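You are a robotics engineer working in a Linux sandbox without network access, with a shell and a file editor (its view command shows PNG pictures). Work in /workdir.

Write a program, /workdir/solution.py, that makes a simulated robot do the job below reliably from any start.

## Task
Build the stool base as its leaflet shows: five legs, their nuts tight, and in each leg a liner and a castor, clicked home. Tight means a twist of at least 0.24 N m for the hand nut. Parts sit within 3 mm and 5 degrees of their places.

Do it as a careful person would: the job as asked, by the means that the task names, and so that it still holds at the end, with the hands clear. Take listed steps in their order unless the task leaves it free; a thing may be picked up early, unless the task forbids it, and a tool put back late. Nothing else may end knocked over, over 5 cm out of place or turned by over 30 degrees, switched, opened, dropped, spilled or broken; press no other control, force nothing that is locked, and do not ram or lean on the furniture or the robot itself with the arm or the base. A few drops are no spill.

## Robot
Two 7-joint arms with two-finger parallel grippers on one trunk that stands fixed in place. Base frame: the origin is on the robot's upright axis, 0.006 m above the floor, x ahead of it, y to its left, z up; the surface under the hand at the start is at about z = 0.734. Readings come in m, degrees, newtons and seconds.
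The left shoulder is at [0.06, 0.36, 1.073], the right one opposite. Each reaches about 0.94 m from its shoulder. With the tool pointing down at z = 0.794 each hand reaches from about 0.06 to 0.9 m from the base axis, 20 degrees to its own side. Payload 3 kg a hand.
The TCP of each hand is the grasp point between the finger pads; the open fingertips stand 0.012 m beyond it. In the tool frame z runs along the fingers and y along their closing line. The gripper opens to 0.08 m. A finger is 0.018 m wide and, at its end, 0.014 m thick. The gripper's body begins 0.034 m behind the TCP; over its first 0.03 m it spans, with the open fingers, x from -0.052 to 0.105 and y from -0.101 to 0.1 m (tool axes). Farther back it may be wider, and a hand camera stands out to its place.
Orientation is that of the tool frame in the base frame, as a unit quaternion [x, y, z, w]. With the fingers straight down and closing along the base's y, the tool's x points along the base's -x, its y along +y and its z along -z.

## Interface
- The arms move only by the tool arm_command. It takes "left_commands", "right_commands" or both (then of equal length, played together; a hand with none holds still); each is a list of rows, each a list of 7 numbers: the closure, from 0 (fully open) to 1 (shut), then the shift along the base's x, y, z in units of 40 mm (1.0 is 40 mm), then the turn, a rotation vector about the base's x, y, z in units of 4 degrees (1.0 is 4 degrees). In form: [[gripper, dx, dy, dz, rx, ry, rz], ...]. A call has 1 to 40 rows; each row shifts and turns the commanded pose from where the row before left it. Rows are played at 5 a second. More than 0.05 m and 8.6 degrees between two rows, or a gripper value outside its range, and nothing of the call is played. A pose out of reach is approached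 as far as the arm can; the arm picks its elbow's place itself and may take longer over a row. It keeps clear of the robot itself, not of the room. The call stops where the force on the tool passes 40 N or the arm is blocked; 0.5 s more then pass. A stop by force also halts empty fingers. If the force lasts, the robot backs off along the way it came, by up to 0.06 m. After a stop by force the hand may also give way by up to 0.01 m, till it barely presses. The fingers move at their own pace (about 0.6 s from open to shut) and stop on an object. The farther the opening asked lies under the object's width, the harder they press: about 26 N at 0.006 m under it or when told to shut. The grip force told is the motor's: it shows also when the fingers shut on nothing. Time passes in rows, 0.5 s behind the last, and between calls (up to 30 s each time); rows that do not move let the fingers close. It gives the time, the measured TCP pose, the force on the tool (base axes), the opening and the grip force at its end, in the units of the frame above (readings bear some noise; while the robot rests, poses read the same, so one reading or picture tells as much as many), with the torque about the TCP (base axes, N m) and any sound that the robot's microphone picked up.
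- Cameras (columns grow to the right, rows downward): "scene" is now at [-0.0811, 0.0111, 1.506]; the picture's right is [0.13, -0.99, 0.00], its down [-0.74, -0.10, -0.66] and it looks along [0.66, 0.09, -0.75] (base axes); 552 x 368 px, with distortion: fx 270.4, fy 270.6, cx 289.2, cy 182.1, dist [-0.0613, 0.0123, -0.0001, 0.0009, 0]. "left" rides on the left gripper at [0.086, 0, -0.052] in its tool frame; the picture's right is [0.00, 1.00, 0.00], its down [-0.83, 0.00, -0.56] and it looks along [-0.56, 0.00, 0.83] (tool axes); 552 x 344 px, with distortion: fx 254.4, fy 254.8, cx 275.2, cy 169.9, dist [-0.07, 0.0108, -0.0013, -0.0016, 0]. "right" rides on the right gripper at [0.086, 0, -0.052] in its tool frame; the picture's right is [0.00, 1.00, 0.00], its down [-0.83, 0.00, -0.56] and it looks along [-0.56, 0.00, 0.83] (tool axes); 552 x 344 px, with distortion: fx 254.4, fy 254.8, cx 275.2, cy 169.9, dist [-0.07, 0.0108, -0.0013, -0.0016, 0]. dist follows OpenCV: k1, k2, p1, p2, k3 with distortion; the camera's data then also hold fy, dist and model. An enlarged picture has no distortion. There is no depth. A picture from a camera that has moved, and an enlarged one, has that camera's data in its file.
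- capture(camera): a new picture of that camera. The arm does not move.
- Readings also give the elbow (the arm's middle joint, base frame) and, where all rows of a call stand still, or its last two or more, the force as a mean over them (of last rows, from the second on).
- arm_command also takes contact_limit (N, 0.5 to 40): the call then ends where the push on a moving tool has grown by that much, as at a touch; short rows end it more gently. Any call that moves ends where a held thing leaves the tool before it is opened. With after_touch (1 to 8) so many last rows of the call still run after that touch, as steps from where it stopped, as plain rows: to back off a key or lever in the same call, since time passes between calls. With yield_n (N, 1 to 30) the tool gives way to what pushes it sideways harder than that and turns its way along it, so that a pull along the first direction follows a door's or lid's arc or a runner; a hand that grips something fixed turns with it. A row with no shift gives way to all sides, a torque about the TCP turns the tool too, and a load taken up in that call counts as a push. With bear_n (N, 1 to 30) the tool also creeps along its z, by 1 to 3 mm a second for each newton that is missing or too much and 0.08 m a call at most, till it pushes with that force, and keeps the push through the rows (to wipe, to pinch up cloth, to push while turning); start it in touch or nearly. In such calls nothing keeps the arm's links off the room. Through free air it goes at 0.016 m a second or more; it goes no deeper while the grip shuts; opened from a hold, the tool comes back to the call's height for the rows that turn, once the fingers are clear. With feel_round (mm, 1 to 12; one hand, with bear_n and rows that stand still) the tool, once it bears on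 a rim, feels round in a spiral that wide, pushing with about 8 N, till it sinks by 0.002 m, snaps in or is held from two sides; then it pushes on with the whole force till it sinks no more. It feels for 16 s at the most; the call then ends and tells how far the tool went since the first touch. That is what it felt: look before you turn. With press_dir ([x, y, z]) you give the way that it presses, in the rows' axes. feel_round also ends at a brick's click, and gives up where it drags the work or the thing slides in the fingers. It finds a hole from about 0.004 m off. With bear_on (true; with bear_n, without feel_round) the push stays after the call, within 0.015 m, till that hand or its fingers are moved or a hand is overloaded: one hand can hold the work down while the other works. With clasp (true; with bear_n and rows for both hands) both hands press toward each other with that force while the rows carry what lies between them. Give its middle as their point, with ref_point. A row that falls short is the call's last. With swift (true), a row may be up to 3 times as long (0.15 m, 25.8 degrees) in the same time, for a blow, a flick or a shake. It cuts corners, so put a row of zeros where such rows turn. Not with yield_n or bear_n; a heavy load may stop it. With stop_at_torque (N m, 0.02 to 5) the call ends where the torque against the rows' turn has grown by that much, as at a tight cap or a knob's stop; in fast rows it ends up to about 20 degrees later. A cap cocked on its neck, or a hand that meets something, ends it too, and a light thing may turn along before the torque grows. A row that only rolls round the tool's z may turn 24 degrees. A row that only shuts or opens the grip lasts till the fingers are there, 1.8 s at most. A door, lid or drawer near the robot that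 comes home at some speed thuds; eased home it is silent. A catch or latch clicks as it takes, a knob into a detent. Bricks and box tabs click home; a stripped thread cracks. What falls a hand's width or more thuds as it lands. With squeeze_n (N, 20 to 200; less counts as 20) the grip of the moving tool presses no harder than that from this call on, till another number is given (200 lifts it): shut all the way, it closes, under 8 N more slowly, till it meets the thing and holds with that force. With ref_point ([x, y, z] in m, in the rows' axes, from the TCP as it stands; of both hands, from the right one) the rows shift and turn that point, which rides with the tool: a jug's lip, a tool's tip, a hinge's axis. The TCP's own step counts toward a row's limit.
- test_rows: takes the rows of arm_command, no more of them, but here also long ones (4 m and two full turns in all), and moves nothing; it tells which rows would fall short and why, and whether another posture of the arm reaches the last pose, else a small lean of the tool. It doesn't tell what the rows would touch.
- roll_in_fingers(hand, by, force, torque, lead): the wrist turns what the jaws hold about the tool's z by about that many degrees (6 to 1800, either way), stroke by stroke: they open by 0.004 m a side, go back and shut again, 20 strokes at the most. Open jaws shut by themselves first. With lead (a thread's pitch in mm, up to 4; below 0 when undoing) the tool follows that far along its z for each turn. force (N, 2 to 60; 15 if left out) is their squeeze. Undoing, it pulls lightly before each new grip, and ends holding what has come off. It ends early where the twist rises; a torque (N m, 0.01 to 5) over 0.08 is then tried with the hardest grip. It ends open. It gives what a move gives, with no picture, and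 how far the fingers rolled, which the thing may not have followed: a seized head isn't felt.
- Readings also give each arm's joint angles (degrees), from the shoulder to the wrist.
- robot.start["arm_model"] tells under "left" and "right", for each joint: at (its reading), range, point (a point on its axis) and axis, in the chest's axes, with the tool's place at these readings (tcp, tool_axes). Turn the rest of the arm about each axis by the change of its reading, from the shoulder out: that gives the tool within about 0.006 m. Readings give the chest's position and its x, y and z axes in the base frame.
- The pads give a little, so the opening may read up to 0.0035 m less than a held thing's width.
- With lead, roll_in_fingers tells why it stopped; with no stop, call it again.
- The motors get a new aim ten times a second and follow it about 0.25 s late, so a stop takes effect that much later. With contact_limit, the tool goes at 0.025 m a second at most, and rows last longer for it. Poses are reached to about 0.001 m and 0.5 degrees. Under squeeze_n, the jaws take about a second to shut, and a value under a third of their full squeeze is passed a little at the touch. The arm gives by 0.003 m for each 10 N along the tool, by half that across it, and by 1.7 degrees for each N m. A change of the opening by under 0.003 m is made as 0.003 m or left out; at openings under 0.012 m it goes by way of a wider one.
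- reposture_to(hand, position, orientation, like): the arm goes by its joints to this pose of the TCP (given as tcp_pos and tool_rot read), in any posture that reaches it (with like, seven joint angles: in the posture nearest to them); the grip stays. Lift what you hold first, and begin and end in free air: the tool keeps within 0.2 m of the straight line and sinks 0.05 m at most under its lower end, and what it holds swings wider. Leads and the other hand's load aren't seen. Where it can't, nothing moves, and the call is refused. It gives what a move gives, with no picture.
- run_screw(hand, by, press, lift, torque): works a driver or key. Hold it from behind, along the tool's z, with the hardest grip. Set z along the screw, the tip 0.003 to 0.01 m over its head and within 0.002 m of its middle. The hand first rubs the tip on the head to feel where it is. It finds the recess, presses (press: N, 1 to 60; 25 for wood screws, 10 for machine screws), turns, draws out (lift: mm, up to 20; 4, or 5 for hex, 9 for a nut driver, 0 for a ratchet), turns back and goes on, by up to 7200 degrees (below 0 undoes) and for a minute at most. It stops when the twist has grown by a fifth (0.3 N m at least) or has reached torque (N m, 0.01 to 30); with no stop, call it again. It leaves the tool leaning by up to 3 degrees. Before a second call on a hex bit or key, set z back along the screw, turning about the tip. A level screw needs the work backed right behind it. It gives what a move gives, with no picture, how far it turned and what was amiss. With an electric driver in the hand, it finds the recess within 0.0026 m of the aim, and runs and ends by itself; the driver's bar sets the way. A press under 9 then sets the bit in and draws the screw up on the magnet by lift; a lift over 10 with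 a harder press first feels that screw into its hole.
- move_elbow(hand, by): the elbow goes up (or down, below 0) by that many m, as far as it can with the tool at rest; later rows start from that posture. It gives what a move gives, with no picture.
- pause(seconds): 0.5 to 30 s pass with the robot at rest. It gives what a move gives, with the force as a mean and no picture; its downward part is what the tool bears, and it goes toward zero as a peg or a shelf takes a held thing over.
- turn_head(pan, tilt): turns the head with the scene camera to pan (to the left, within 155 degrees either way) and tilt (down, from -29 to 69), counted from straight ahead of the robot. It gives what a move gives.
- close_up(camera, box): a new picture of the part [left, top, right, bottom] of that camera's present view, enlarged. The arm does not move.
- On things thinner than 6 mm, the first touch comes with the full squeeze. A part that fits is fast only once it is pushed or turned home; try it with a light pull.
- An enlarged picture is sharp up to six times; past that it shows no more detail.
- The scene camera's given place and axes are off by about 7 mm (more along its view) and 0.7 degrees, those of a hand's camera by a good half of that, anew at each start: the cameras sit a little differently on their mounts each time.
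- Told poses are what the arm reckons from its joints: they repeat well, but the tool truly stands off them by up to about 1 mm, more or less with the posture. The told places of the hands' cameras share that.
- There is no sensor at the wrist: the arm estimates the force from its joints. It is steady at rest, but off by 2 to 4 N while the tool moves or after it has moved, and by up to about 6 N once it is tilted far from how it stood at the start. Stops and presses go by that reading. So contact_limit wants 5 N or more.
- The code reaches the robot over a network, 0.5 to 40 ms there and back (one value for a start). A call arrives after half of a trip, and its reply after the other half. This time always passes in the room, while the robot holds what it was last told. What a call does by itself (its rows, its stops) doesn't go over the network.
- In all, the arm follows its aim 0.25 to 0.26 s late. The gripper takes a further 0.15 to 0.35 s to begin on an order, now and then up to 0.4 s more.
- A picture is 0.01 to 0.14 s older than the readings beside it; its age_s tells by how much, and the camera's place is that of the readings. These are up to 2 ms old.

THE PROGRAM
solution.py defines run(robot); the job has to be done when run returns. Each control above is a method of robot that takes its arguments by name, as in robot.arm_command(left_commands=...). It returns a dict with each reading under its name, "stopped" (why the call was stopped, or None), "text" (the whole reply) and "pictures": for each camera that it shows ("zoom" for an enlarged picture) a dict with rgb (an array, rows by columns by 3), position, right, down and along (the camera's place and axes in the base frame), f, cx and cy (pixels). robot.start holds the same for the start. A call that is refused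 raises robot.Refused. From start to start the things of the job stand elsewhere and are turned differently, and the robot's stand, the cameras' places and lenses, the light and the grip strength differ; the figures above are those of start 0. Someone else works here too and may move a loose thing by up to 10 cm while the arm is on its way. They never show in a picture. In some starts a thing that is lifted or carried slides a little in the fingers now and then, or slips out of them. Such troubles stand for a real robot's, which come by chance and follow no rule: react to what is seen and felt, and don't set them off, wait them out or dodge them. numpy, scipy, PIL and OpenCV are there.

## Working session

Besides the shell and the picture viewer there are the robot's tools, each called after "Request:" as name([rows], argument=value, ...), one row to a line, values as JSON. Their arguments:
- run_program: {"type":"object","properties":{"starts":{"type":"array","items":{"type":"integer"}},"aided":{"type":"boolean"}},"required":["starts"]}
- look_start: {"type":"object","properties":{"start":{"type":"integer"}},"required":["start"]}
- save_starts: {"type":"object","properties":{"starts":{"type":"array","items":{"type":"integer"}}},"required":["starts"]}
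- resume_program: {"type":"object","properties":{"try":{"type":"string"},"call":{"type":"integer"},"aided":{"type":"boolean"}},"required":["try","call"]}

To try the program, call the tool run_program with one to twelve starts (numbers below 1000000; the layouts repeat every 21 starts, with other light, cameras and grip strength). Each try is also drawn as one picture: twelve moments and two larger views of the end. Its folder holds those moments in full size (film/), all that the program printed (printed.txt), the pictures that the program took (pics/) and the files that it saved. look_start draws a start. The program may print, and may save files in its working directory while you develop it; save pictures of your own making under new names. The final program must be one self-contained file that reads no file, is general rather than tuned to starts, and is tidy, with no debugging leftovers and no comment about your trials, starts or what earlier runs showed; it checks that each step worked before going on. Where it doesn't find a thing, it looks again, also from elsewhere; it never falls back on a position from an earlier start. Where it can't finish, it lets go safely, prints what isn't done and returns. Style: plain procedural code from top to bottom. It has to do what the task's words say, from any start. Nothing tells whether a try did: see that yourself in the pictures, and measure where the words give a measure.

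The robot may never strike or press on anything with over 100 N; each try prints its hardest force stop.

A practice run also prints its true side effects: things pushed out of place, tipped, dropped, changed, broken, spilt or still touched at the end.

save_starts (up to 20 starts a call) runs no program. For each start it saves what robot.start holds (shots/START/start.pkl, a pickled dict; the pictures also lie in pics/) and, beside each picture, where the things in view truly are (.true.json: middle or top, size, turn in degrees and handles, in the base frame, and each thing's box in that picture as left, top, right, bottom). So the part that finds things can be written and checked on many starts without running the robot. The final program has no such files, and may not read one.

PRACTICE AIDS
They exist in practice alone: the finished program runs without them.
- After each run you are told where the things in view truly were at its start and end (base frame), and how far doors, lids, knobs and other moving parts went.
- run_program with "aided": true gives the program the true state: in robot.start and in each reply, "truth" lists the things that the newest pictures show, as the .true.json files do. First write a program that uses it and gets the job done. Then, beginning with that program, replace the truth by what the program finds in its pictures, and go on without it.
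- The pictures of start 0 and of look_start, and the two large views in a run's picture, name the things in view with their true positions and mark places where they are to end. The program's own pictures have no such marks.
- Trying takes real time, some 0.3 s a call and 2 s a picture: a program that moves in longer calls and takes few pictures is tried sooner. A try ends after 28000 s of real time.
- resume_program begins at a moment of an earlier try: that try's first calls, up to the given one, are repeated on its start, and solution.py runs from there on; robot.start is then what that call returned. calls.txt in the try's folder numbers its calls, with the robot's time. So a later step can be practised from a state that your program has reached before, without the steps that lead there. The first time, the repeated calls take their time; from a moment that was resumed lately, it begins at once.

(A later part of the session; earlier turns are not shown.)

```bash
cd /workdir; cat src/s7_plan.py
```

```text
# ---------------------------------------------------------------- planning the grasps

# Ways to come at a grip: turned about the tool's x (the closing fingers set the part right),
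# with a gap at each finger, with a clearance for the hand's body, at a cost.
APPROACHES = [(frame(), 0.006, 0.007, 0), (frame(), 0.0025, 0.007, 1.5), (frame(), 0.003, 0.0025, 6),
              (frame(roll=15), 0.006, 0.007, 3), (frame(roll=-15), 0.006, 0.007, 3)]

# The poses in which a part may be let go on a flat top.
RESTS = {
    "leg": [frame(z=0.012), frame(z=0.0183, roll=90), frame(z=0.0183, roll=-90), frame(z=0.012, roll=180)],
    "nut": [frame(z=0.0085), frame(z=0.0085, roll=180)]
    + [frame(z=z, pitch=pitch) @ frame(yaw=spin)
       for z, pitch in ((0.0149, 90), (0.0164, 103)) for spin in np.arange(22.5, 360, 45)],
    "liner": [frame(z=0.02), frame(z=0.004, roll=180)]
    + [frame(z=0.0136, pitch=pitch) @ frame(yaw=spin) for pitch in (76, 106) for spin in range(0, 360, 15)],
    "castor": [frame(z=0.0224, roll=90), frame(z=0.0224, roll=-90),
               frame(z=0.025, pitch=-85), frame(z=0.025, pitch=56)],
}


def tips_at(place, tilt):
    """The frame of a grip that leans by tilt and whose fingers end at the place."""
    side = np.copysign(0.009, tilt)
    return place @ frame(side * (1 - abs(tilt) / 45) ** 2, pitch=tilt) @ frame(-side, 0, 0.012)


def grip_frames(kind):
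    """Where the part can be gripped: frames (y across the fingers, z toward the wrist), widths and costs."""
    if kind == "leg":
        sides = [(0, 0.0075, 0.032, 0), (0, 0.0015, 0.032, 1), (180, 0.0015, 0.032, 1),
                 (90, 0.002, 0.021, 0), (-90, 0.002, 0.021, 0)]
        return [(tips_at(frame(x, 0, -0.0015, roll) @ frame(z=-deep), tilt), width, (x / 0.07) ** 2 + extra)
                for roll, deep, width, extra in sides
                for x in np.linspace(-0.06, 0.045, 8) for tilt in range(-50, 51, 10)]
    if kind == "castor":
        faces = [(frame(x, pitch=pitch) @ frame(z=back), 0.0448, 80 * back)
                 for x, back in ((-0.013, 0), (0, 0), (0, 0.012)) for pitch in range(0, 360, 10)]
        leans = [(0, quarter + lean, 0) for quarter in range(0, 360, 90) for lean in (30, 38, 45, 52, 60)]
        leans += [(side * 0.0157, side * lean, 0) for side in (-1, 1) for lean in range(0, 181, 15)]
        leans += [(side * 0.0157, side * lean, 0.007) for side in (-1, 1) for lean in (45, 135)]
        return faces + [(frame(y=y, pitch=pitch) @ frame(pitch=lean, yaw=90) @ frame(z=back), 0.05, 0.3 + 400 * back)
                        for y, lean, back in leans for pitch in range(0, 180, 15)]
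    if kind == "nut":
        yaws, middle = np.arange(22.5, 360, 45), 0.0025
        ends = [(0, 0.0065, 0.0303, 0), (180, 0.0065, 0.0303, 0), (0, -0.0015, 0.0303, 2), (180, 0.0035, 0.0303, 2)]
    else:
        yaws, middle = range(0, 360, 15), 0
        ends = [(0, 0.0026, 0.0255, 0), (180, 0.0026, 0.0255, 0), (180, -0.011, 0.017, 1)]
    return [(tips_at(frame(roll=roll, yaw=yaw) @ frame(z=-deep), tilt), width, cost)
            for roll, deep, width, cost in ends for yaw in yaws for tilt in (0, 10, 20, 30, 38, 45, 52)] + [
        (frame(z=middle, pitch=tilt, yaw=yaw) @ frame(z=0.005), ends[0][2], 0) for yaw in yaws for tilt in (70, 90, 110)]


@lru_cache(maxsize=None)
def grips(kind):
    """The tool's poses in the part's frame, the widths, and the costs of carrying and of fitting the part so."""
    model = SHAPES[kind]
    found = [(place @ upright(yaw=yaw), width, cost) for place, width, cost in grip_frames(kind) for yaw in (0, 180)]
    poses, widths, costs = (np.array(column, float) for column in zip(*found))
    for width in set(widths):
        same = np.flatnonzero(widths == width)
        gaps = distance(apply(inv(poses[same]), skin(model["solids"], 0.005)), hand_solids(width + 0.008)).min(1)
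        costs[same[gaps < 0.002]] = np.inf
    poses, widths, costs = poses[costs < np.inf], widths[costs < np.inf], costs[costs < np.inf]
    eyes = poses @ CAMERAS["left"]["mount"]
    sight = apply(inv(eyes), model["nose"] + 0.021 * UP * (kind == "leg"))
    unseen = np.abs(sight[:, 1]) > 0.55 * sight[:, 2]
    if kind == "castor":
        unseen |= hidden(eyes[:, :3, 3], np.array(model["nose"]), model["solids"][:4], 0)
    lever = norm((poses[:, :3, 3] - model["nose"])[:, :2], axis=1)
    return poses, widths, costs, 5.0 * unseen + {"castor": 100 * lever, "leg": (lever / 0.065) ** 4}.get(kind, 0)


def way_out(pose):
    """The steepest way off a part that passes between the open fingers."""
    closing = pose[..., :3, 1]
    return unit(UP - closing * closing[..., 2:])


def stand_off(pose):
    return shifted(pose, 0.045 * way_out(pose) - 0.04 * pose[..., :3, 2])


@lru_cache(maxsize=None)
def hand_skin(width):
    solids = hand_solids(width)
    return (skin(solids[:2], 0.005), skin(solids[2:4], 0.007), skin(solids[4:9], 0.016), skin(solids[9:], 0.03),
            skin(solids[4:9], 0.006))


def with_shadows(solids):
    """The solids and the room under them, from where there is no way straight up."""
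    return list(solids) + [(shifted(place, -drop * UP), size) for place, size in solids for drop in (0.02, 0.04, 0.06)
                           if place[2, 3] - drop > spot(the("jig"))[2] + 0.01]


def effort(poses, widths, solids, clear=0.007):
    """What it costs each hand to work at these tool poses, its body that clear: infinitely much where it can't."""
    shape, widths, poses = poses.shape[:-2], np.broadcast_to(widths, poses.shape[:-2]).ravel(), poses.reshape(-1, 4, 4)
    lean, slant = np.degrees(np.arccos(-poses[:, 2, 2].clip(-1, 1))), np.abs(poses[:, 2, 1])
    costs = np.tile(np.where((lean < 62) & (slant < 0.55), (lean / 50) ** 1.3 + 2 * slant, np.inf), (2, 1))
    costs += misgivings(poses)
    for (side, hand), targets in product(enumerate(HANDS), (poses, stand_off(poses))):
        stretch = norm(targets[:, :3, 3] - ARMS[hand]["point"][0], axis=1)
        costs[side] += np.where(stretch < 1.02, np.maximum(stretch - 0.7, 0), np.inf)
        open_ = costs[side] < np.inf
        if open_.any():
            costs[side, open_] += postures(hand, targets[open_])[1] / 2
    solids = with_shadows(solids)
    for width in set(widths):
        tips, shafts, body, wrist, fine_body = hand_skin(width)
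        for targets, points, least, ample in (
                (poses, tips, -0.0005, 0.001), (poses, shafts, 0.001, 0.006), (poses, body, clear, 0.02),
                (poses, wrist, 0.007, 0.02), (stand_off(poses), body, 0.007, 0.01), (poses, fine_body, clear, 0.007)):
            open_ = (costs.min(0) < np.inf) & (widths == width)
            if open_.any() and least < ample:
                gaps = distance(apply(targets[open_], points), solids, ample).min(1)
                costs[:, open_] += np.where(gaps < least, np.inf, (ample - gaps) / (ample - least))
    return costs.reshape(2, *shape)


def picking(part, to_come=()):
    """For each hand and grip: the cost of picking the part up, and the best approach."""
    poses, widths, costs, _ = grips(part["kind"])
    solids, way_up = obstacles(part) + list(to_come), np.arange(0.01, 0.09, 0.01)[:, None, None] * UP
    overlap = -distance(skin(solids_of([part]), 0.005) + way_up, solids_of(parts(others(part))) + list(to_come)).min()
    if overlap > 0.002 and part.get("seat") is None:
        costs = costs + np.inf
    ways = np.array([effort(part["pose"] @ poses @ turn, widths + 2 * gap, solids, clear) + costs + extra
                     for turn, gap, clear, extra in APPROACHES[:5 if part["kind"] in ("leg", "castor") else 3]])
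    return ways.min(0), ways.argmin(0)


def setting(part, goals, wanted):
    """For each hand, goal and wanted grip: the cost of having the part there. Equal tool poses are costed once."""
    poses, widths, _, _ = grips(part["kind"])
    tools, costs = goals[:, None] @ poses, np.full((2, len(goals), len(poses)), np.inf)
    goal, grip = np.nonzero(wanted & ((np.abs(tools[..., 2, 1]) < 0.1) | (part["kind"] == "castor")))
    keys = np.rint(1e4 * np.c_[tools[goal, grip].reshape(-1, 16), widths[grip]]).astype(int)
    _, first, same = np.unique(keys, axis=0, return_index=True, return_inverse=True)
    distinct = effort(tools[goal[first], grip[first]], widths[grip[first]] + 0.012, obstacles(part))
    costs[:, goal, grip] = distinct[:, same.ravel()]
    return costs


def resting_places(part):
    """Free spots on the table, the board and the rack, in no leg's way. For each, the poses the part may lie in."""
    jig, kind = the("jig"), part["kind"]
    rests = [rest for rest in RESTS[kind] if rest[2, 2] > part["pose"][2, 2] - 0.7 or kind == "castor"]
    small = kind in ("nut", "liner")
    grids = [(0 if small else 2, np.arange(-0.22, -0.13, 0.02), np.arange(0.52, 0.63, 0.02), [TABLE_Z]),
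             (3 if small else 12, np.arange(-0.19, 0.15, 0.015), np.arange(-0.4, 0.22, 0.015), [0]),
             (3 if small else 2, np.arange(-0.167, 0.07, 0.038), [0.285 if small else 0.31], [0.024])]
    around = solids_of(others(part, jig)) + room_for("leg", *range(5)) + room_for("castor", *range(5))
    body, places = skin(SHAPES[kind]["solids"], 0.01), []
    for level, (most, *grid) in enumerate(grids):
        points, solids = apply(jig["pose"], list(product(*grid))), solids_of([jig])[level:] + around
        room = distance(points + 0.024 * UP, solids, 0.09) - 0.03 * norm(points - spot(jig) + (0.15, 0, 0), axis=1)
        for _ in range(most):
            if room.max() > 0.03:
                point = points[room.argmax()]
                room[norm(points - point, axis=1) < 0.11] = 0
                poses = np.array([frame(*point, yaw=yaw) @ rest for rest in rests for yaw in range(0, 360, 30)])
                places.append(poses[distance(apply(poses, body), solids).min(1) > 0.014])
    return [poses for poses in places if len(poses)]


def plan_direct(part, seat, picks):
    """The cheapest way to take the part to its seat in one go."""
    goals = homes(part["kind"], seat)
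    costs = picks + setting(part, goals, picks.min(0) < np.inf).min(1) + grips(part["kind"])[3]
    side, grip = cheapest(costs)
    return dict(cost=costs.min(), side=side, grip=grip, seat=seat, goals=goals)


def plan_halt(part, picks, finishes, seats):
    """The cheapest halt, on a free spot or in one of these seats, from which a finishing grip can be had.

    Where there is none, a later halt has to do the rest, from a roomy spot and nearer to upright.
    """
    kind, best = part["kind"], dict(cost=np.inf)
    wanted = (picks.min(0) < picks.min() + 3) | (finishes.min(0) < finishes.min() + 3) | (kind in ("nut", "liner"))
    for seat, goals in [(None, poses) for poses in resting_places(part)] + [(s, homes(kind, s)[::2]) for s in seats]:
        there = setting(part, goals, wanted)
        first = there + picks[:, None] + (0 if seat is None else 1 + grips(kind)[3])
        first += 1.5 * norm(goals[0, :3, 3] - spot(part))
        later = 24 + 16 * (1 - goals[:, 2, 2]) * (kind != "castor") - 10 * (there < np.inf).any(0).mean(1)
        costs = 1.2 + first + (there + finishes[:, None]).min((0, 2)).clip(None, later)[:, None]
        side, goal, grip = cheapest(costs)
        if costs.min() < best["cost"]:
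            best = dict(cost=costs.min(), side=side, grip=grip, seat=seat, goals=goals[goal:goal + 1])
    return best


def in_the_way(kind, seat, margin):
    """The loose parts within the margin of the room for this one, and those that it would shut in."""
    room, blockers, shut_in = room_for(kind, seat), [], []
    for part in loose(*STEPS):
        gap = distance(skin(solids_of([part]), 0.005) + 0.01 * UP * (kind == "leg"), room, 0.1).min()
        if gap < margin:
            blockers.append(part)
        elif (gap < 0.1 and kind in ("leg", "castor") and not part.get("halted")
              and picking(part, room)[0].min() > picking(part)[0].min() + 4):
            shut_in.append(part)
    return blockers, shut_in


def best_move(group, clearing, kind, seat, margin):
    """The cheapest move of one of these parts: toward the seat or, when clearing, out of the way."""
    best, options = dict(cost=np.inf), [(part, *picking(part)) for part in group]
    options = sorted((option for option in options if option[1].min() < np.inf), key=lambda option: option[1].min())
    for halting, (part, picks, approaches) in product((True,) if clearing else (False, True), options):
        if halting and best["cost"] < 7:
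            break
        if halting:
            _, _, carrying, fitting = grips(part["kind"])
            finishes, spare = np.tile(carrying + fitting, (2, 1)), []
            if not clearing:
                finishes += setting(part, homes(kind, seat), fitting < np.inf).min(1)
                spare = [s for s in range(5) if kind in ("leg", "castor") and base_of(kind, s) and not the(kind, s)
                         and s != seat and all(other is part for other in sum(in_the_way(kind, s, margin), []))]
            move = plan_halt(part, picks, finishes, spare) if finishes.min() < np.inf else best
        else:
            move = plan_direct(part, seat, picks)
        if move["cost"] < best["cost"]:
            best = dict(move, part=part, approach=APPROACHES[approaches[move["side"], move["grip"]]])
    return best


def best_stroke(part, ways):
    """The cheapest stroke with the shut fingers along one of these ways: each has points, a heading and a cost."""
    strokes, costs = [], []
    for (points, yaw, cost), tilt, side in product(ways, range(-45, 46, 15), (0, 180)):
        strokes.append([tips_at(frame(*point, yaw=yaw), tilt) @ upright(yaw=side) for point in points])
        costs.append(cost)
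    strokes = np.array(strokes)
    costs = costs + effort(strokes[:, 0], 0.0, obstacles(), 0.003)
    open_ = costs.min(0) < np.inf
    costs[:, open_] += effort(strokes[open_, 1:], 0.0, obstacles(part), 0.003).max(2)
    side, best = cheapest(costs)
    return dict(cost=costs.min(), side=side, part=part, stroke=strokes[best])


def plan_nudge(part):
    """A short push that takes the part toward more room and better reach, never to an edge."""
    own, solids, ways = solids_of([part]), obstacles(part), []
    body, front = skin(own, 0.008) + 0.003 * UP, apply(the("jig")["pose"], (-0.12, 0, 0))
    inland = placed(the("jig")["pose"], [box(frame(), 0.4, 0.84, 1)])
    for yaw, length, (turn, gap) in product(range(0, 360, 15), (0.022, 0.04), ((0, 0.013), (90, 0.018))):
        way = frame(yaw=yaw)[:3, 0]
        behind = spot(part) + 0.002 * UP - np.arange(0, 0.13, 0.002)[:, None] * way
        start, ends = behind[np.argmax(distance(behind, own) > gap)], spot(part) + np.outer((0, length - 0.004), way)
        crowding = np.mean(distance(body + ends[1] - ends[0], solids) < 0)
        gain = np.diff(distance(ends + 0.025 * UP, solids_of(others(part, the("jig"))), 0.1))[0]
        before, after = distance(ends, inland, 1.0)
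        cost = 40 * crowding - 200 * gain - 30 * length * way @ unit(front - spot(part))
        ways.append((np.linspace(start, start + length * way, 3), yaw + turn, cost if after < max(before, 0) else np.inf))
    return best_stroke(part, ways)


def plan_righting(leg):
    """A stroke that rolls a leg lying on its side or its back over a lower edge, toward upright."""
    flank, ways = unit(np.cross(leg["pose"][:3, 0], UP)), []
    on_back = leg["pose"][2, 2] < -0.7
    wide, high = (0.017, 0.012) if on_back else (0.012, 0.017)
    for way in (flank, -flank) if on_back else [-flank * np.sign(flank @ leg["pose"][:3, 2])]:
        edge = frame(*spot(leg) + wide * way - high * UP, yaw=heading(way))
        rolled = skin(solids_of([dict(leg, pose=edge @ frame(pitch=90) @ inv(edge) @ leg["pose"])]), 0.008)
        free = distance(rolled + 0.008 * UP, obstacles(leg)).min() > 0.003 and abs(leg["pose"][2, 0]) < 0.06
        touch = (0.003 * (not on_back) - 2 * wide, 0, 2 * high - 0.009)
        arc = np.array([apply(edge @ frame(pitch=pitch), touch) for pitch in (0, 0, 20, 40, 60)]) - 0.009 * way
        arc[0] -= 0.004 * way
        ways.append((arc, heading(way), 0 if free else np.inf))
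    return best_stroke(leg, ways)


def plan(kind, seat, margin):
    """The next move toward having such a part in the seat.

    A leg that has fallen over is righted, and what is in the way goes first.
    Where no grip can be had, a neighbour is taken away or the part is nudged.
    """
    blockers, shut_in = in_the_way(kind, seat, margin)
    wanted = blockers or loose(kind)
    neighbours = [part for part in loose(*STEPS) if not part.get("halted")
                  and any(0 < norm(spot(part) - spot(other)) < 0.12 for other in wanted)]
    if kind == "leg" and all(leg["pose"][2, 2] < 0.5 for leg in loose("leg")):
        for move in map(plan_righting, loose("leg")):
            if move["cost"] < 5:
                return move
    for group in blockers + shut_in, wanted, neighbours:
        usable = [part["kind"] for part in group] == [kind] or group is wanted and not blockers
        move = best_move(group, group is neighbours or not usable, kind, seat, margin)
        if move["cost"] < np.inf:
            return move
    for part in wanted:
        move = plan_nudge(part)
        if move["cost"] < np.inf and (blockers or setting(part, homes(kind, seat), True).min() < np.inf):
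            return move
        part.update(sure=False, new=True)
    raise Setback(f"no way was found to bring a {kind} there")
```

```bash
cd /workdir; cat src/s8_skills.py
```

```text
# ---------------------------------------------------------------- handling the parts

def confirm(robot, hand, part):
    """Looks from where the hand is whether the part is where it should be, and refines its pose."""
    model = SHAPES[part["kind"]]
    seen = seen_in(look(robot, hand, spot(part), model["radius"] + 0.008), part, (0.001, 0.001, 0.0003, 0.2, 0.2, 1))
    part["sure"] = seen["score"] > 0.75 * model["least"] and norm(spot(seen) - spot(part)) < 0.004
    if part["sure"]:
        part["pose"] = seen["pose"]
    return part["sure"]


def come_over(robot, hand, part, pose, width):
    """Brings the open hand over the part for a last look. Gives the tool pose corrected by that."""
    grip = inv(part["pose"]) @ pose
    take_turn(robot, hand)
    travel(robot, hand, stand_off(pose))
    jaws(robot, hand, width)
    if not confirm(robot, hand, part):
        raise Setback(f"the {part['kind']} is not where it was")
    return part["pose"] @ grip


def come_down(robot, hand, pose):
    glide(robot, hand, shifted(pose, 0.04 * way_out(pose)))
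    if not glide(robot, hand, shifted(pose, 0.003 * way_out(pose)), 0.005, contact_limit=8):
        FAILED.append(pose)
        back_off(robot, hand)
        raise Setback("the hand met something on its way down")
    trim(robot, hand, shifted(pose, 0.003 * way_out(pose)))
    play(robot, hand, [np.r_[-0.003 * way_out(pose), 0, 0, 0]])


def back_off(robot, hand):
    pose = tool(hand)
    glide(robot, hand, shifted(pose, 0.045 * way_out(pose)), 0.01)
    glide(robot, hand, stand_off(pose))


def grasp(robot, hand, part, grip, approach):
    poses, widths, _, _ = grips(part["kind"])
    turn, gap, _, _ = approach
    pose = come_over(robot, hand, part, part["pose"] @ poses[grip] @ turn, widths[grip] + 2 * gap)
    come_down(robot, hand, pose)
    jaws(robot, hand, 0, squeeze_n=200)
    if abs(opening(hand) - widths[grip]) > 0.005:
        FAILED.append(pose)
        part["sure"] = False
        jaws(robot, hand, widths[grip] + 2 * gap)
        back_off(robot, hand)
        raise Setback(f"the fingers did not get the {part['kind']}")
    ARMS[hand].update(load=part, hold=inv(poses[grip]), width=widths[grip], source=part["pose"])


def lift(robot, hand):
    pose, part = tool(hand), ARMS[hand]["load"]
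    if not glide(robot, hand, shifted(pose, (SHAPES[part["kind"]]["depth"] + 0.012) * UP), 0.005, contact_limit=12):
        FAILED.append(pose)
        push(robot, hand, pose, 5)
        let_go(robot, hand)
        raise Setback(f"the {part['kind']} is caught")
    part["seat"] = None


def let_go(robot, hand):
    """Opens the hand, backs off and sees where the part has come to rest."""
    arm = ARMS[hand]
    part, arm["load"] = arm["load"], None
    jaws(robot, hand, arm["width"] + 0.012)
    back_off(robot, hand)
    if confirm(robot, hand, part) and seat_of(part) is not None:
        part["seat"] = seat_of(part)
    else:
        inspect(robot, part)


def measure_hold(robot, hand, untouched):
    """Finds how the part sits in the fingers. Gives by how much its nose had moved.

    The jaws square up a leg or a nut more exactly than a picture shows turns and distances.
    Unless such a part has touched something or plainly slid, it is therefore only shifted across the line of sight.
    """
    arm, pose = ARMS[hand], tool(hand)
    part, model = arm["load"], SHAPES[arm["load"]["kind"]]
    view = look(robot, hand, spot(part), model["radius"] + 0.006)
    guesses = []
    for x, z, pitch in product((0, -0.005, 0.005), (0, -0.005, 0.005), (0, -10, 10)):
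        guesses.append(dict(part, pose=pose @ frame(x, 0, z, pitch=pitch) @ arm["hold"]))
        fit(guesses[-1:], [view], (0.002, 0.001, 0.002, 2, 5, 2), [], axes=pose[:3, :3])
    if part["kind"] == "castor":
        guesses.append(dict(guesses[0]))
        sweep_stem(guesses[-1], [view], [], view["screens"])
    best = likeliest(guesses)
    if best["score"] < 0.6 * model["least"]:
        raise Setback(f"the {part['kind']} sits wrong in the fingers")
    nose = apply(part["pose"], model["nose"])
    slip, turn = norm(apply(best["pose"], model["nose"]) - nose), norm(twist_to(part["pose"], best["pose"])[3:])
    if untouched and part["kind"] in ("leg", "nut") and slip < 0.0075 and turn < np.radians(4.5):
        best = dict(part)
        fit([best], [view], (0.002, 0.002, 0.0002, 0.05, 0.05, 0.05), [], axes=facing(view, nose)[:3, :3])
        slip = norm(spot(best) - spot(part))
    part.update(best)
    arm["hold"] = inv(pose) @ part["pose"]
    return slip


def push(robot, hand, target, force, rim=np.inf, touch=0.0):
    """Goes straight down toward the pose till the tool bears with that force or something clicks, and eases off.

    While more than rim short, it bears with a light touch only and feels round in a spiral where it catches.
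    The arm's give would push the tool outward, so the aim leans inward and yields to side forces.
    Gives how far the tool stayed short of the pose.
    """
    arm, rest, clicks = ARMS[hand], np.array(READINGS[hand + "_ft_force"]), SOUNDS["click"]
    inward = unit(arm["point"][0, :2] - target[:2, 3])
    give, caught_at, feels = (tool(hand) - arm["aim"])[2, 3], np.inf, 0
    for _ in range(90):
        load, off = READINGS[hand + "_ft_force"] - rest, twist_to(target, tool(hand))
        limit = touch if off[2] > rim else force
        if off[2] < caught_at - 0.003:
            caught_at, feels = off[2], 0
        if norm(load) > limit + 10 or off[2] < -0.003 or norm(off[:2]) > 0.005:
            break
        if load[2] < limit:
            growth = (tool(hand) - arm["aim"])[2, 3] - give
            give += growth
            aside = 0.35 * growth * inward * (load[2] > 2.5) + (load - load.clip(-2, 2))[:2] / 4000
            down = np.clip((limit - load[2]) / 2000, 0.001, 0.003 if off[2] > 0.007 else 0.002)
            play(robot, hand, [np.r_[aside, -down, -0.5 * off[3:]]])
        elif off[2] > rim and feels < 16:
            feels += 1
            play(robot, hand, [np.r_[0.00016 * (feels + 2) * SPOKES[feels % 5][:3, 0], 0, 0, 0]])
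        else:
            break
        if READINGS["stopped"] or SOUNDS["click"] > clicks:
            break
    short = (tool(hand) - target)[2, 3]
    glide(robot, hand, tool(hand), 0.008)
    return short


def put(robot, hand, goals, seat=None):
    """Takes the held part to the handiest of these poses. At a seat it aims by sight, and tries again if it misses."""
    arm = ARMS[hand]
    part, clicks = arm["load"], SOUNDS["click"]
    kind, model = part["kind"], SHAPES[part["kind"]]
    depth, rim, heights = (0, np.inf, [0.007]) if seat is None else (model["depth"], model["rim"], [0.006, 0.003])
    for attempt in range(4):
        poses = goals @ inv(arm["hold"])
        costs = effort(shifted(poses, 0.003 * UP), arm["width"] + 0.012, obstacles(part))[HANDS.index(hand)]
        if costs.min() == np.inf:
            break
        goal, views = goals[costs.argmin()], []
        carry(robot, hand, shifted(poses[costs.argmin()], (depth + 0.028) * UP))
        for height in heights:
            if measure_hold(robot, hand, attempt == 0) > (0.005 if depth else 0.01):
                glide(robot, hand, shifted(tool(hand), 0.01 * UP))
                break
            if seat is not None:
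                change = sight_seat(robot, hand, kind, seat, views)
                goal, goals = change @ goal, change @ goals
            target = goal @ inv(arm["hold"])
            hover(robot, hand, shifted(target, (depth + height) * UP))
        else:
            trim(robot, hand, shifted(target, (depth + height) * UP))
            short = push(robot, hand, target, 28 if depth and kind in STEPS[2:] else 6, rim, model["touch"])
            if short < rim:
                part["fast"] = kind == "castor" and SOUNDS["click"] > clicks
                part["pose"] = shifted(goal, max(short, 0) * UP)
                let_go(robot, hand)
                return
            glide(robot, hand, shifted(tool(hand), max(depth - short, 0) * UP + 0.02 * UP), 0.005)
    FAILED.append(poses[costs.argmin()])
    raise Setback(f"the {kind} could not be set in place")


def hover(robot, hand, pose):
    """Lowers the held part to a pose in free air."""
    if not glide(robot, hand, pose, 0.005, contact_limit=9):
        FAILED.append(pose)
        glide(robot, hand, shifted(tool(hand), 0.04 * UP))
        raise Setback("something is in the way")


def sight_seat(robot, hand, kind, seat, views):
    """Adds a view of the seat and fits its place anew, as the hub has some play on the jig. Gives the change."""
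    base, before, hub = base_of(kind, seat), mouth(kind, seat), the("hub")["pose"]
    views.append(look(robot, hand, before[:3, 3], 0.085 if base["kind"] == "hub" else 0.025))
    views[-1]["screens"] += solids_of([ARMS[hand]["load"]])
    guesses = [dict(base, pose=hub @ frame(yaw=yaw) @ inv(hub) @ base["pose"]) for yaw in (0, -0.8, 0.8, -1.6, 1.6)]
    for guess in guesses:
        fit([guess], views, (0.001, 0.001, 0.0003, 0.01, 0.01, 0.3), others(base, ARMS[hand]["load"]),
            (0.003, 0.002, 0.001, 0.001))
    seen = likeliest(guesses)
    if seen["score"] > 0.35 and seen["seen"] > 30:
        base["pose"] = seen["pose"]
    return mouth(kind, seat) @ inv(before)


def nudge(robot, hand, part, stroke):
    start = come_over(robot, hand, part, stroke[0], 0.04)
    jaws(robot, hand, 0)
    come_down(robot, hand, start)
    play(robot, hand, [step for a, b in zip(stroke, stroke[1:]) for step in steps_to(a, b, 0.003)], contact_limit=8)
    part["pose"] = shifted(part["pose"], 0.8 * (tool(hand) - start)[:3, 3])
    glide(robot, hand, moved(tool(hand), 0.1 * twist_to(stroke[-1], start)))
    back_off(robot, hand)
    jaws(robot, hand, 0.06)
    inspect(robot, part)


def carry_out(robot, move):
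    hand, part = HANDS[move["side"]], move["part"]
    if "stroke" in move:
        nudge(robot, hand, part, move["stroke"])
        return
    grasp(robot, hand, part, move["grip"], move["approach"])
    lift(robot, hand)
    put(robot, hand, move["goals"], move["seat"])
    part["halted"] = True


def handiest(poses, width, spared):
    """The hand and the one of these tool poses that cost least."""
    costs = effort(poses, width, obstacles(spared))
    if costs.min() == np.inf:
        raise Setback(f"no hand gets at the {spared['kind']}")
    side, best = cheapest(costs)
    return HANDS[side], poses[best]


def roll(robot, hand, angle, stride, **options):
    """Turns the tool about its own axis. Gives how far it got."""
    count, before = int(np.ceil(abs(angle) / stride)) or 1, joints(hand)[6]
    step = np.r_[0, 0, 0, np.radians(angle / count) * ARMS[hand]["aim"][:3, 2]]
    if play(robot, hand, [step] * count, **options)["stopped"]:
        return (joints(hand)[6] - before) * ARMS[hand]["sense"]
    return angle


def come_onto(robot, nut, wound):
    """Brings a hand's open fingers round the nut, its wrist wound that far from mid-range. Gives the hand."""
    middle = frame(*spot(nut), yaw=heading(nut["pose"][:3, 0]))
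    poses = np.array([middle @ upright(z=0.006, yaw=yaw) for yaw in np.arange(22.5, 360, 45)])
    hand, _ = handiest(poses, 0.041, nut)
    pose = poses[np.abs(postures(hand, poses)[0][:, 6] + 45 - wound * ARMS[hand]["sense"]).argmin()]
    come_down(robot, hand, come_over(robot, hand, nut, pose, 0.041))
    return hand


def come_off(robot, hand, nut):
    nut["pose"] = tool(hand) @ inv(upright(z=0.006, yaw=22.5))
    jaws(robot, hand, 0.041)
    back_off(robot, hand)
    inspect(robot, nut)


def tighten(robot, nut):
    """Spins the nut down with a light grip; then, with a firm one, it has to stand a slow twist of 0.4 N m."""
    hand = come_onto(robot, nut, -135)
    lowest, turned, snug = spot(the("hub"))[2] + 0.06, 0, False
    for _ in range(18):
        jaws(robot, hand, 0, squeeze_n=200 if snug else 20)
        if abs(opening(hand) - 0.03) > 0.004:
            break
        if not snug:
            play(robot, hand, [np.r_[0, 0, np.clip(lowest - tool(hand)[2, 3], -0.001, 0), 0, 0, 0]])
        angle, stride = (15, 1.5) if snug else (260 - turned, 22.5)
        turned += roll(robot, hand, angle, stride, stop_at_torque=0.4 if snug else 0.3)
        resisted = "torque" in str(READINGS["stopped"])
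        nut["fast"], snug = snug and resisted, resisted
        if nut["fast"] or READINGS["stopped"] and not resisted:
            break
        jaws(robot, hand, 0.041)
        turned += roll(robot, hand, min(245 - turned, 0) if snug else -45 * round(turned / 45), 22.5)
    come_off(robot, hand, nut)
    nut["fast"] &= nut["seat"] is not None and proud(nut, nut["seat"])[2] < -0.006


def slacken(robot, nut):
    hand = come_onto(robot, nut, 45)
    jaws(robot, hand, 0, squeeze_n=200)
    nut["fast"] = False
    roll(robot, hand, -135, 22.5)
    come_off(robot, hand, nut)


def measure_skew(robot, leg):
    """How far the leg's socket stands to the side of its place. The nuts show where the studs are that they hide."""
    hub, nuts = the("hub"), [thing for thing in THINGS if thing["kind"] == "nut" and thing.get("fast")]
    views = [look_closely(robot, apply(leg["pose"], (-0.05, 0, 0)), 0.15, leg)]
    views += [look(robot, views[0]["camera"], spot(thing), 0.1) for thing in (hub, leg)]
    fit([hub, leg, *nuts], views, (0.002, 0.002, 0.0003, 0.01, 0.01, 2), THINGS,
        (0.006, 0.004, 0.003, 0.002, 0.001, 0.001))
    aside = [apply(inv(home("nut", nut["seat"])), spot(nut))[1] for nut in nuts]
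    hub["pose"] = hub["pose"] @ frame(yaw=np.degrees(sum(aside) / 5 / 0.055))
    return apply(inv(home("leg", leg["seat"])) @ leg["pose"], (0.08, 0, 0))[1]


def straighten(robot, leg):
    """Checks the leg under its tight nut. If it is askew, slackens the nut and turns the leg right."""
    seat, skew = leg["seat"], measure_skew(robot, leg)
    leg["fast"] = abs(skew) < min(0.0028 + 0.001 * leg.get("reworked", 0), 0.006)
    if not leg["fast"]:
        leg["reworked"] = leg.get("reworked", 0) + 1
        picks, approaches = picking(leg)
        side, grip = cheapest(picks - 20 * grips("leg")[0][:, 0, 3])
        if picks.min() == np.inf:
            raise Setback("no hand gets at the leg")
        slacken(robot, the("nut", seat))
        grasp(robot, HANDS[side], leg, grip, APPROACHES[approaches[side, grip]])
        about_stud = frame(-0.08, yaw=np.degrees(-skew / 0.16)) @ frame(0.08)
        target = ARMS[HANDS[side]]["source"] @ about_stud @ grips("leg")[0][grip]
        glide(robot, HANDS[side], target, 0.001, contact_limit=8)
        trim(robot, HANDS[side], target)
        let_go(robot, HANDS[side])


def press_liner(robot, liner):
    """Presses the liner home with the shut fingers."""
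    poses = np.array([tips_at(frame(*spot(liner) + 0.004 * UP, yaw=yaw), tilt) @ upright(yaw=side)
                      for yaw in range(0, 360, 15) for tilt in (0, 25, 35, 45, 52) for side in (0, 180)])
    hand, pose = handiest(poses, 0.0, liner)
    pose = come_over(robot, hand, liner, pose, 0.04)
    jaws(robot, hand, 0)
    come_down(robot, hand, shifted(pose, 0.003 * UP))
    way = proud(liner, liner["seat"])[2] * UP
    short = push(robot, hand, shifted(pose, -way), 31 if way[2] > 0.001 else 26)
    liner["pose"] = shifted(liner["pose"], max(short, 0) * UP - way)
    back_off(robot, hand)
    jaws(robot, hand, 0.04)
    if not confirm(robot, hand, liner):
        inspect(robot, liner)
    liner["fast"] = liner["seat"] is not None and proud(liner, liner["seat"])[2] < 0.002


def press_castor(robot, castor):
    """Grips the castor anew, as squarely over its stem as can be, and presses till it clicks or stands a light pull."""
    picks, approaches = picking(castor)
    picks += 300 * norm((grips("castor")[0][:, :3, 3] - SHAPES["castor"]["nose"])[:, :2], axis=1)
    if picks.min() == np.inf:
        raise Setback("no hand gets at the castor")
    (side, grip), clicks = cheapest(picks), SOUNDS["click"]
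    hand = HANDS[side]
    grasp(robot, hand, castor, grip, APPROACHES[approaches[side, grip]])
    goal = home("castor", castor["seat"], heading(castor["pose"][:3, 0]))
    push(robot, hand, goal @ inv(ARMS[hand]["hold"]), 31)
    holds = False
    if SOUNDS["click"] == clicks:
        holds = not glide(robot, hand, shifted(tool(hand), 0.008 * UP), 0.0005, contact_limit=7)
        push(robot, hand, goal @ inv(ARMS[hand]["hold"]), 31)
        SOUNDS["pop"] = 0
    castor.update(pose=goal, fast=holds or SOUNDS["click"] > clicks)
    if not castor["fast"]:
        FAILED.append(tool(hand))
    let_go(robot, hand)


def put_aside(robot, hand):
    """Frees the hand: the part goes on a free spot or back where it came from, or else down where it is."""
    arm = ARMS[hand]
    try:
        put(robot, hand, np.concatenate([*resting_places(arm["load"]), [arm["source"]]]))
    except Setback:
        if arm["load"]:
            glide(robot, hand, shifted(tool(hand), (spot(the("jig")) - tool(hand)[:3, 3]) * UP), 0.005, contact_limit=6)
            let_go(robot, hand)
```

Request:
resume_program(try="028_start3016", call=289, aided=true)

```text
start 3016: the program ran to its end; ended at 419 s after 2 calls; force stops 0; side effects: none; picture: runs/029_start3016/film.png
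truly, at the start (base frame, m): stool leg middle [0.494, -0.2, 0.757], turned -85.0 degrees; socket liner middle [0.534, 0.469, 0.765], turned -93.0 degrees; stool leg middle [0.566, -0.232, 0.757], turned -93.0 degrees; socket liner middle [0.609, 0.465, 0.765], turned -93.0 degrees; stool leg middle [0.636, -0.236, 0.757], turned -93.0 degrees; socket liner middle [0.685, 0.461, 0.765], turned -93.0 degrees; stool leg middle [0.706, -0.239, 0.757], turned -93.0 degrees; socket liner middle [0.761, 0.457, 0.765], turned -93.0 degrees; stool leg middle [0.807, -0.187, 0.757], turned 78.0 degrees; socket liner middle [0.837, 0.453, 0.765], turned -93.0 degrees; hand nut middle [0.53, 0.41, 0.777], turned -93.0 degrees; new castor middle [0.481, 0.271, 0.767], turned -174.0 degrees; hand nut middle [0.606, 0.406, 0.777], turned -93.0 degrees; new castor middle [0.584, 0.608, 0.755], turned -40.0 degrees; hand nut middle [0.682, 0.402, 0.777], turned -93.0 degrees; new castor middle [0.596, 0.294, 0.767], turned 108.0 degrees
truly, at the end (base frame, m): stool leg middle [0.825, 0.037, 0.781], turned -40.0 degrees; socket liner middle [0.534, 0.469, 0.765], turned -93.0 degrees; stool leg middle [0.833, 0.196, 0.781], turned 33.0 degrees; socket liner middle [0.609, 0.465, 0.765], turned -93.0 degrees; stool leg middle [0.712, -0.037, 0.762], turned -27.0 degrees; socket liner middle [0.685, 0.461, 0.765], turned -93.0 degrees; stool leg middle [0.706, -0.239, 0.757], turned -93.0 degrees; socket liner middle [0.761, 0.457, 0.765], turned -93.0 degrees; stool leg middle [0.807, -0.187, 0.757], turned 78.0 degrees; socket liner middle [0.837, 0.453, 0.765], turned -93.0 degrees; hand nut middle [0.53, 0.41, 0.777], turned -93.0 degrees; new castor middle [0.481, 0.271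, 0.767], turned -174.0 degrees; hand nut middle [0.606, 0.406, 0.777], turned -93.0 degrees; new castor middle [0.584, 0.608, 0.755], turned -40.0 degrees; hand nut middle [0.682, 0.402, 0.777], turned -93.0 degrees; new castor middle [0.596, 0.294, 0.767], turned 107.0 degrees
Traceback (most recent call last):
  File "solution.py", line 1980, in run
    try: _run(robot)
         ~~~~^^^^^^^
  File "solution.py", line 1872, in run
    read_start(robot.start)
    ~~~~~~~~~~^^^^^^^^^^^^^
  File "solution.py", line 626, in read_start
    CAMERAS["scene"] = dict(lens=start["pictures"]["scene"], error=np.eye(4))
                                 ~~~~~~~~~~~~~~~~~^^^^^^^^^
KeyError: 'scene'
```

```bash
cd /workdir/dev; head -30 t7.py t8.py t9.py r8.py | cut -c1-260; grep -l "start.pkl" *.py
```

```text
==> t7.py <==
exec(open('t0.py').read())
C=pickle.load(open('calib.pkl','rb'))
KN={'stool leg':'leg','hand nut':'nut','socket liner':'liner','new castor':'castor'}
out={};ims=[]
for d in RUNS[int(sys.argv[1])::2]:
    th,c=C[d]; CAMERAS.update(c); THINGS[:]=th; V=load(d); J=th[1]['pose']; t0=time.time()
    T={(KN[t['name']],*t['centre']):t for v in V for t in v['truth'] if t['name'] in KN}
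    tiles=[v for v in V if v['tag']=='tile']; res=[]
    for x,tr in T.items():
        p=np.array(x[1:]); kind=x[0]; off=lambda v:abs(project(v,p)/[276,180]-1).max()
        H=[v for v in V if v['tag'] in('castor','overz') and off(v)<(.3 if kind=='castor' else .6)]
        if not H: continue
        v=min(H,key=off); s=min(tiles,key=off)
        t=locate(kind,v,p,.02,th,None if kind=='castor' else attitudes(kind,False)[:120 if kind=='leg' else 3],tries=8); s1=t['score']; p1=spot(t)
        fit([t],H+[s],(.01,.01,.01,10,10,10),th,(.003,.002,.001,.001))
        if kind=='castor': sweep_stem(t,H+[s],th); fit([t],H+[s],(.01,.01,.01,10,10,10),th,(.003,.002,.001,.001))
        t['ix']=[i for i,w in enumerate(V) if any(w is u for u in H+[s])]
        tilt=np.degrees(np.arccos(t['pose'][2,2])); e=apply(t['pose'],dict(castor=(0,0,-.0135),liner=(0,0,-.008)).get(kind,(0,0,0)))-p
        t.update(err=e*1000,dtilt=tilt-tr['tilt'],s1=s1,im=draw(v,[t],sc=1)[40:310,130:420],jump=norm(spot(t)-p1)*1000); res.append(t)
    out[d]=res
pickle.dump(out,open(f'/tmp/o{sys.argv[1]}.pkl','wb'))

==> t8.py <==
exec(open('ba.py').read())
def build(P):
    g=lambda k:P['ca_'+k]/1000
    return dict(castor=shape([rod(frame(y=y*(g('w')+g('wi'))/2,roll=90),g('r'),g('w')-g('wi'),g('bev')) for y in(-1,1)]
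        +[rod(frame(roll=90),g('hr'),g('hw')),rod(frame(-g('o'),0,-g('root')/2),g('br'),g('root')),rod(frame(-g('o'),0,-(g('root')+g('tip'))/2),g('sr'),g('tip')-g('root'),.001)],
        [circle(frame(y=y*g('cw'),roll=90),g('cr')) for y in(-1,1)],pitch=.00201,radius=.055,grain=.002))
P={'ca_'+k:v for k,v in dict(w=22.5,wi=9.5,r=25,bev=3,hr=22,hw=15,o=14,root=30,br=9,tip=52,sr=5,cw=22.5,cr=16).items()}
C=pickle.load(open('calib.pkl','rb')); O=pickle.load(open('parts.pkl','rb')); D=[]
for d in RUNS:
    th=[t for t in O[d] if t['kind']=='castor' and norm(t['err']+[2.5,0,0])<2.5 and abs(t['dtilt'])<3]
    if th:
        V=load(d)
        for t in th: t['views']=[V[i] for i in t['ix']]
        D.append((d,th,C[d][1],[V[i] for i in {i for t in th for i in t['ix']}]))
for it,reach in enumerate((.003,.002,.002,.0015,.001,.001,.001)):
    H=np.eye(len(P))*1e5;b=0;Xs=[];r=[]
    for d,th,c,V in D:
        CAMERAS.update(c); h,bb,X,rr=system(th,V,build,P,(),reach,(.01,.01,.01,5,5,5),C[d][0]); H=H+h;b=b+bb;Xs.append(X);r.append(rr)
    dp=np.linalg.solve(H,b)
    for k,x in zip(P,dp): P[k]+=x*1000
    for (d,th,c,V),X in zip(D,Xs): update(th,V,(),X,dp)
print(np.mean(r)*1000,{k:round(float(v),2) for k,v in P.items()})
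ims=[]
def crop(v,t,r):
    sc=200/(r*v['f']/norm(spot(t)-eye_of(v)[:3,3])); im=draw(v,[t],C[d][0],sc=sc,gam=.7); x,y=((project(v,spot(t))+.5)*sc).astype(int); return np.pad(im,((400,400),(400,400),(0,0)))[y+200:y+600,x+200:x+600]
for d,th,c,V in D[:6]:
    CAMERAS.update(c); t=th[0]; ims+=[crop(v,t,.055) for v in t['views'][:2]]
mont(ims,4,'/tmp/a.png')

==> t9.py <==
exec(open('ba.py').read())
def build(P):
    g=lambda k:P[k]/1000
    rim=[apply(frame(yaw=22.5*i),(g('nu_in') if i%2 else g('nu_out'),0,0)) for i in range(17)]; h=g('nu_h')/2
    e=[line(c-h*UP,c+h*UP,.005) for c in rim[:16:2]]
    for z in(-h,h): e+=[line(a+z*UP,b+z*UP) for a,b in zip(rim,rim[1:])]+[circle(frame(z=z),g('nu_hole'),.001)]
    return dict(leg=shape([box(frame((g('le_x1')-g('le_x0'))/2,0,(g('le_top')-.012)/2),g('le_x0')+g('le_x1'),g('le_w'),g('le_top')+.012),rod(frame(.08),g('le_R'),.024)],
        [circle(frame(.08,0,.012),g('le_bore'),.001),circle(frame(-.08,0,g('le_hz')),g('le_hole'),.001)],pitch=.00301,radius=.1,grain=.0025),
      nut=shape([rod(frame(),.0138,.0165)],e,plain=False,radius=.018),
      liner=shape([rod(frame(),g('li_R'),g('li_h'))],[circle(frame(z=g('li_h')/2),g('li_bore'),.001)],pitch=.00101,radius=.02))
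P=dict(le_x0=98,le_x1=66,le_top=10,le_w=31,le_R=18,le_bore=8.7,le_hz=10.01,le_hole=5,nu_in=13.8,nu_out=16,nu_h=17,nu_hole=4,li_R=13,li_h=8,li_bore=5.5)
C=pickle.load(open('calib.pkl','rb')); O=pickle.load(open('parts.pkl','rb')); D=[]
for d in RUNS[4:]:
    th=[t for t in O[d] if t['kind']!='castor' and norm(t['err']+[2.5,0,0])<2.5 and abs(t['dtilt'])<3]
    if th:
        V=load(d)
        for t in th: t['views']=[V[i] for i in t['ix']]; t['pose']=frame(*spot(t),yaw=heading(t['pose'][:3,0]))
        D.append((d,th,C[d][1],[V[i] for i in {i for t in th for i in t['ix']}]))
for it,reach in enumerate((.002,.002,.0015,.001,.001,.001)):
    H=np.eye(len(P))*1e5;b=0;Xs=[];r=[]
    for d,th,c,V in D:
        CAMERAS.update(c); h,bb,X,rr=system(th,V,build,P,(),reach,(.01,.01,.01,.01,.01,5),C[d][0]); H=H+h;b=b+bb;Xs.append(X);r.append(rr)
    dp=np.linalg.solve(H,b)
    for k,x in zip(P,dp): P[k]+=x*1000
    for (d,th,c,V),X in zip(D,Xs): update(th,V,(),X,dp)
print(np.mean(r)*1000,{k:round(float(v),2) for k,v in P.items()})
ims=[]
for d,th,c,V in D[:6]:
    CAMERAS.update(c); t=[t for t in th if t['kind']=='leg'][0]
    for v in t['views'][:2]:

==> r8.py <==
exec(open('p1.py').read())
_fit=fit
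def fit(things,views,slack,around,*a,**k):
    p=things[0]['pose']; _fit(things,views,slack,around,*a,**k); t=things[0]
    if len(a)<2: print('   ',where(p),tw(inv(frame(*p[:3,3]))@t['pose']@inv(shifted(p,-p[:3,3]))).round(),'%.2f n%d'%(t['score'],t['seen']),'z',t['pose'][:3,2])
restore('../runs/024_start2141'); at(36); THINGS[:]=[t for t in THINGS if t['kind']!='castor']; V=[vw(i) for i in range(20,26)]
for v in V[:2]:
    point=next(sightings('castor',v)); f=locate('castor',v,point,.012,THINGS,attitudes('castor',True),4,NEAR); fit([f],[o for o in V if off_centre(o,point)<1],NEAR,THINGS); print()
restore('../runs/024_start1016'); at(261); Q=[vw(261),vw(262)]
def look_closely(*a): return Q.pop(0)
p=THINGS[-1]; inspect(None,p); print(where(p['pose']),p['score'],p['seen'])
b1.py
b3.py
kin.py
log.py
mc.py
mock.py
p1.py
r6.py
v2.py
```

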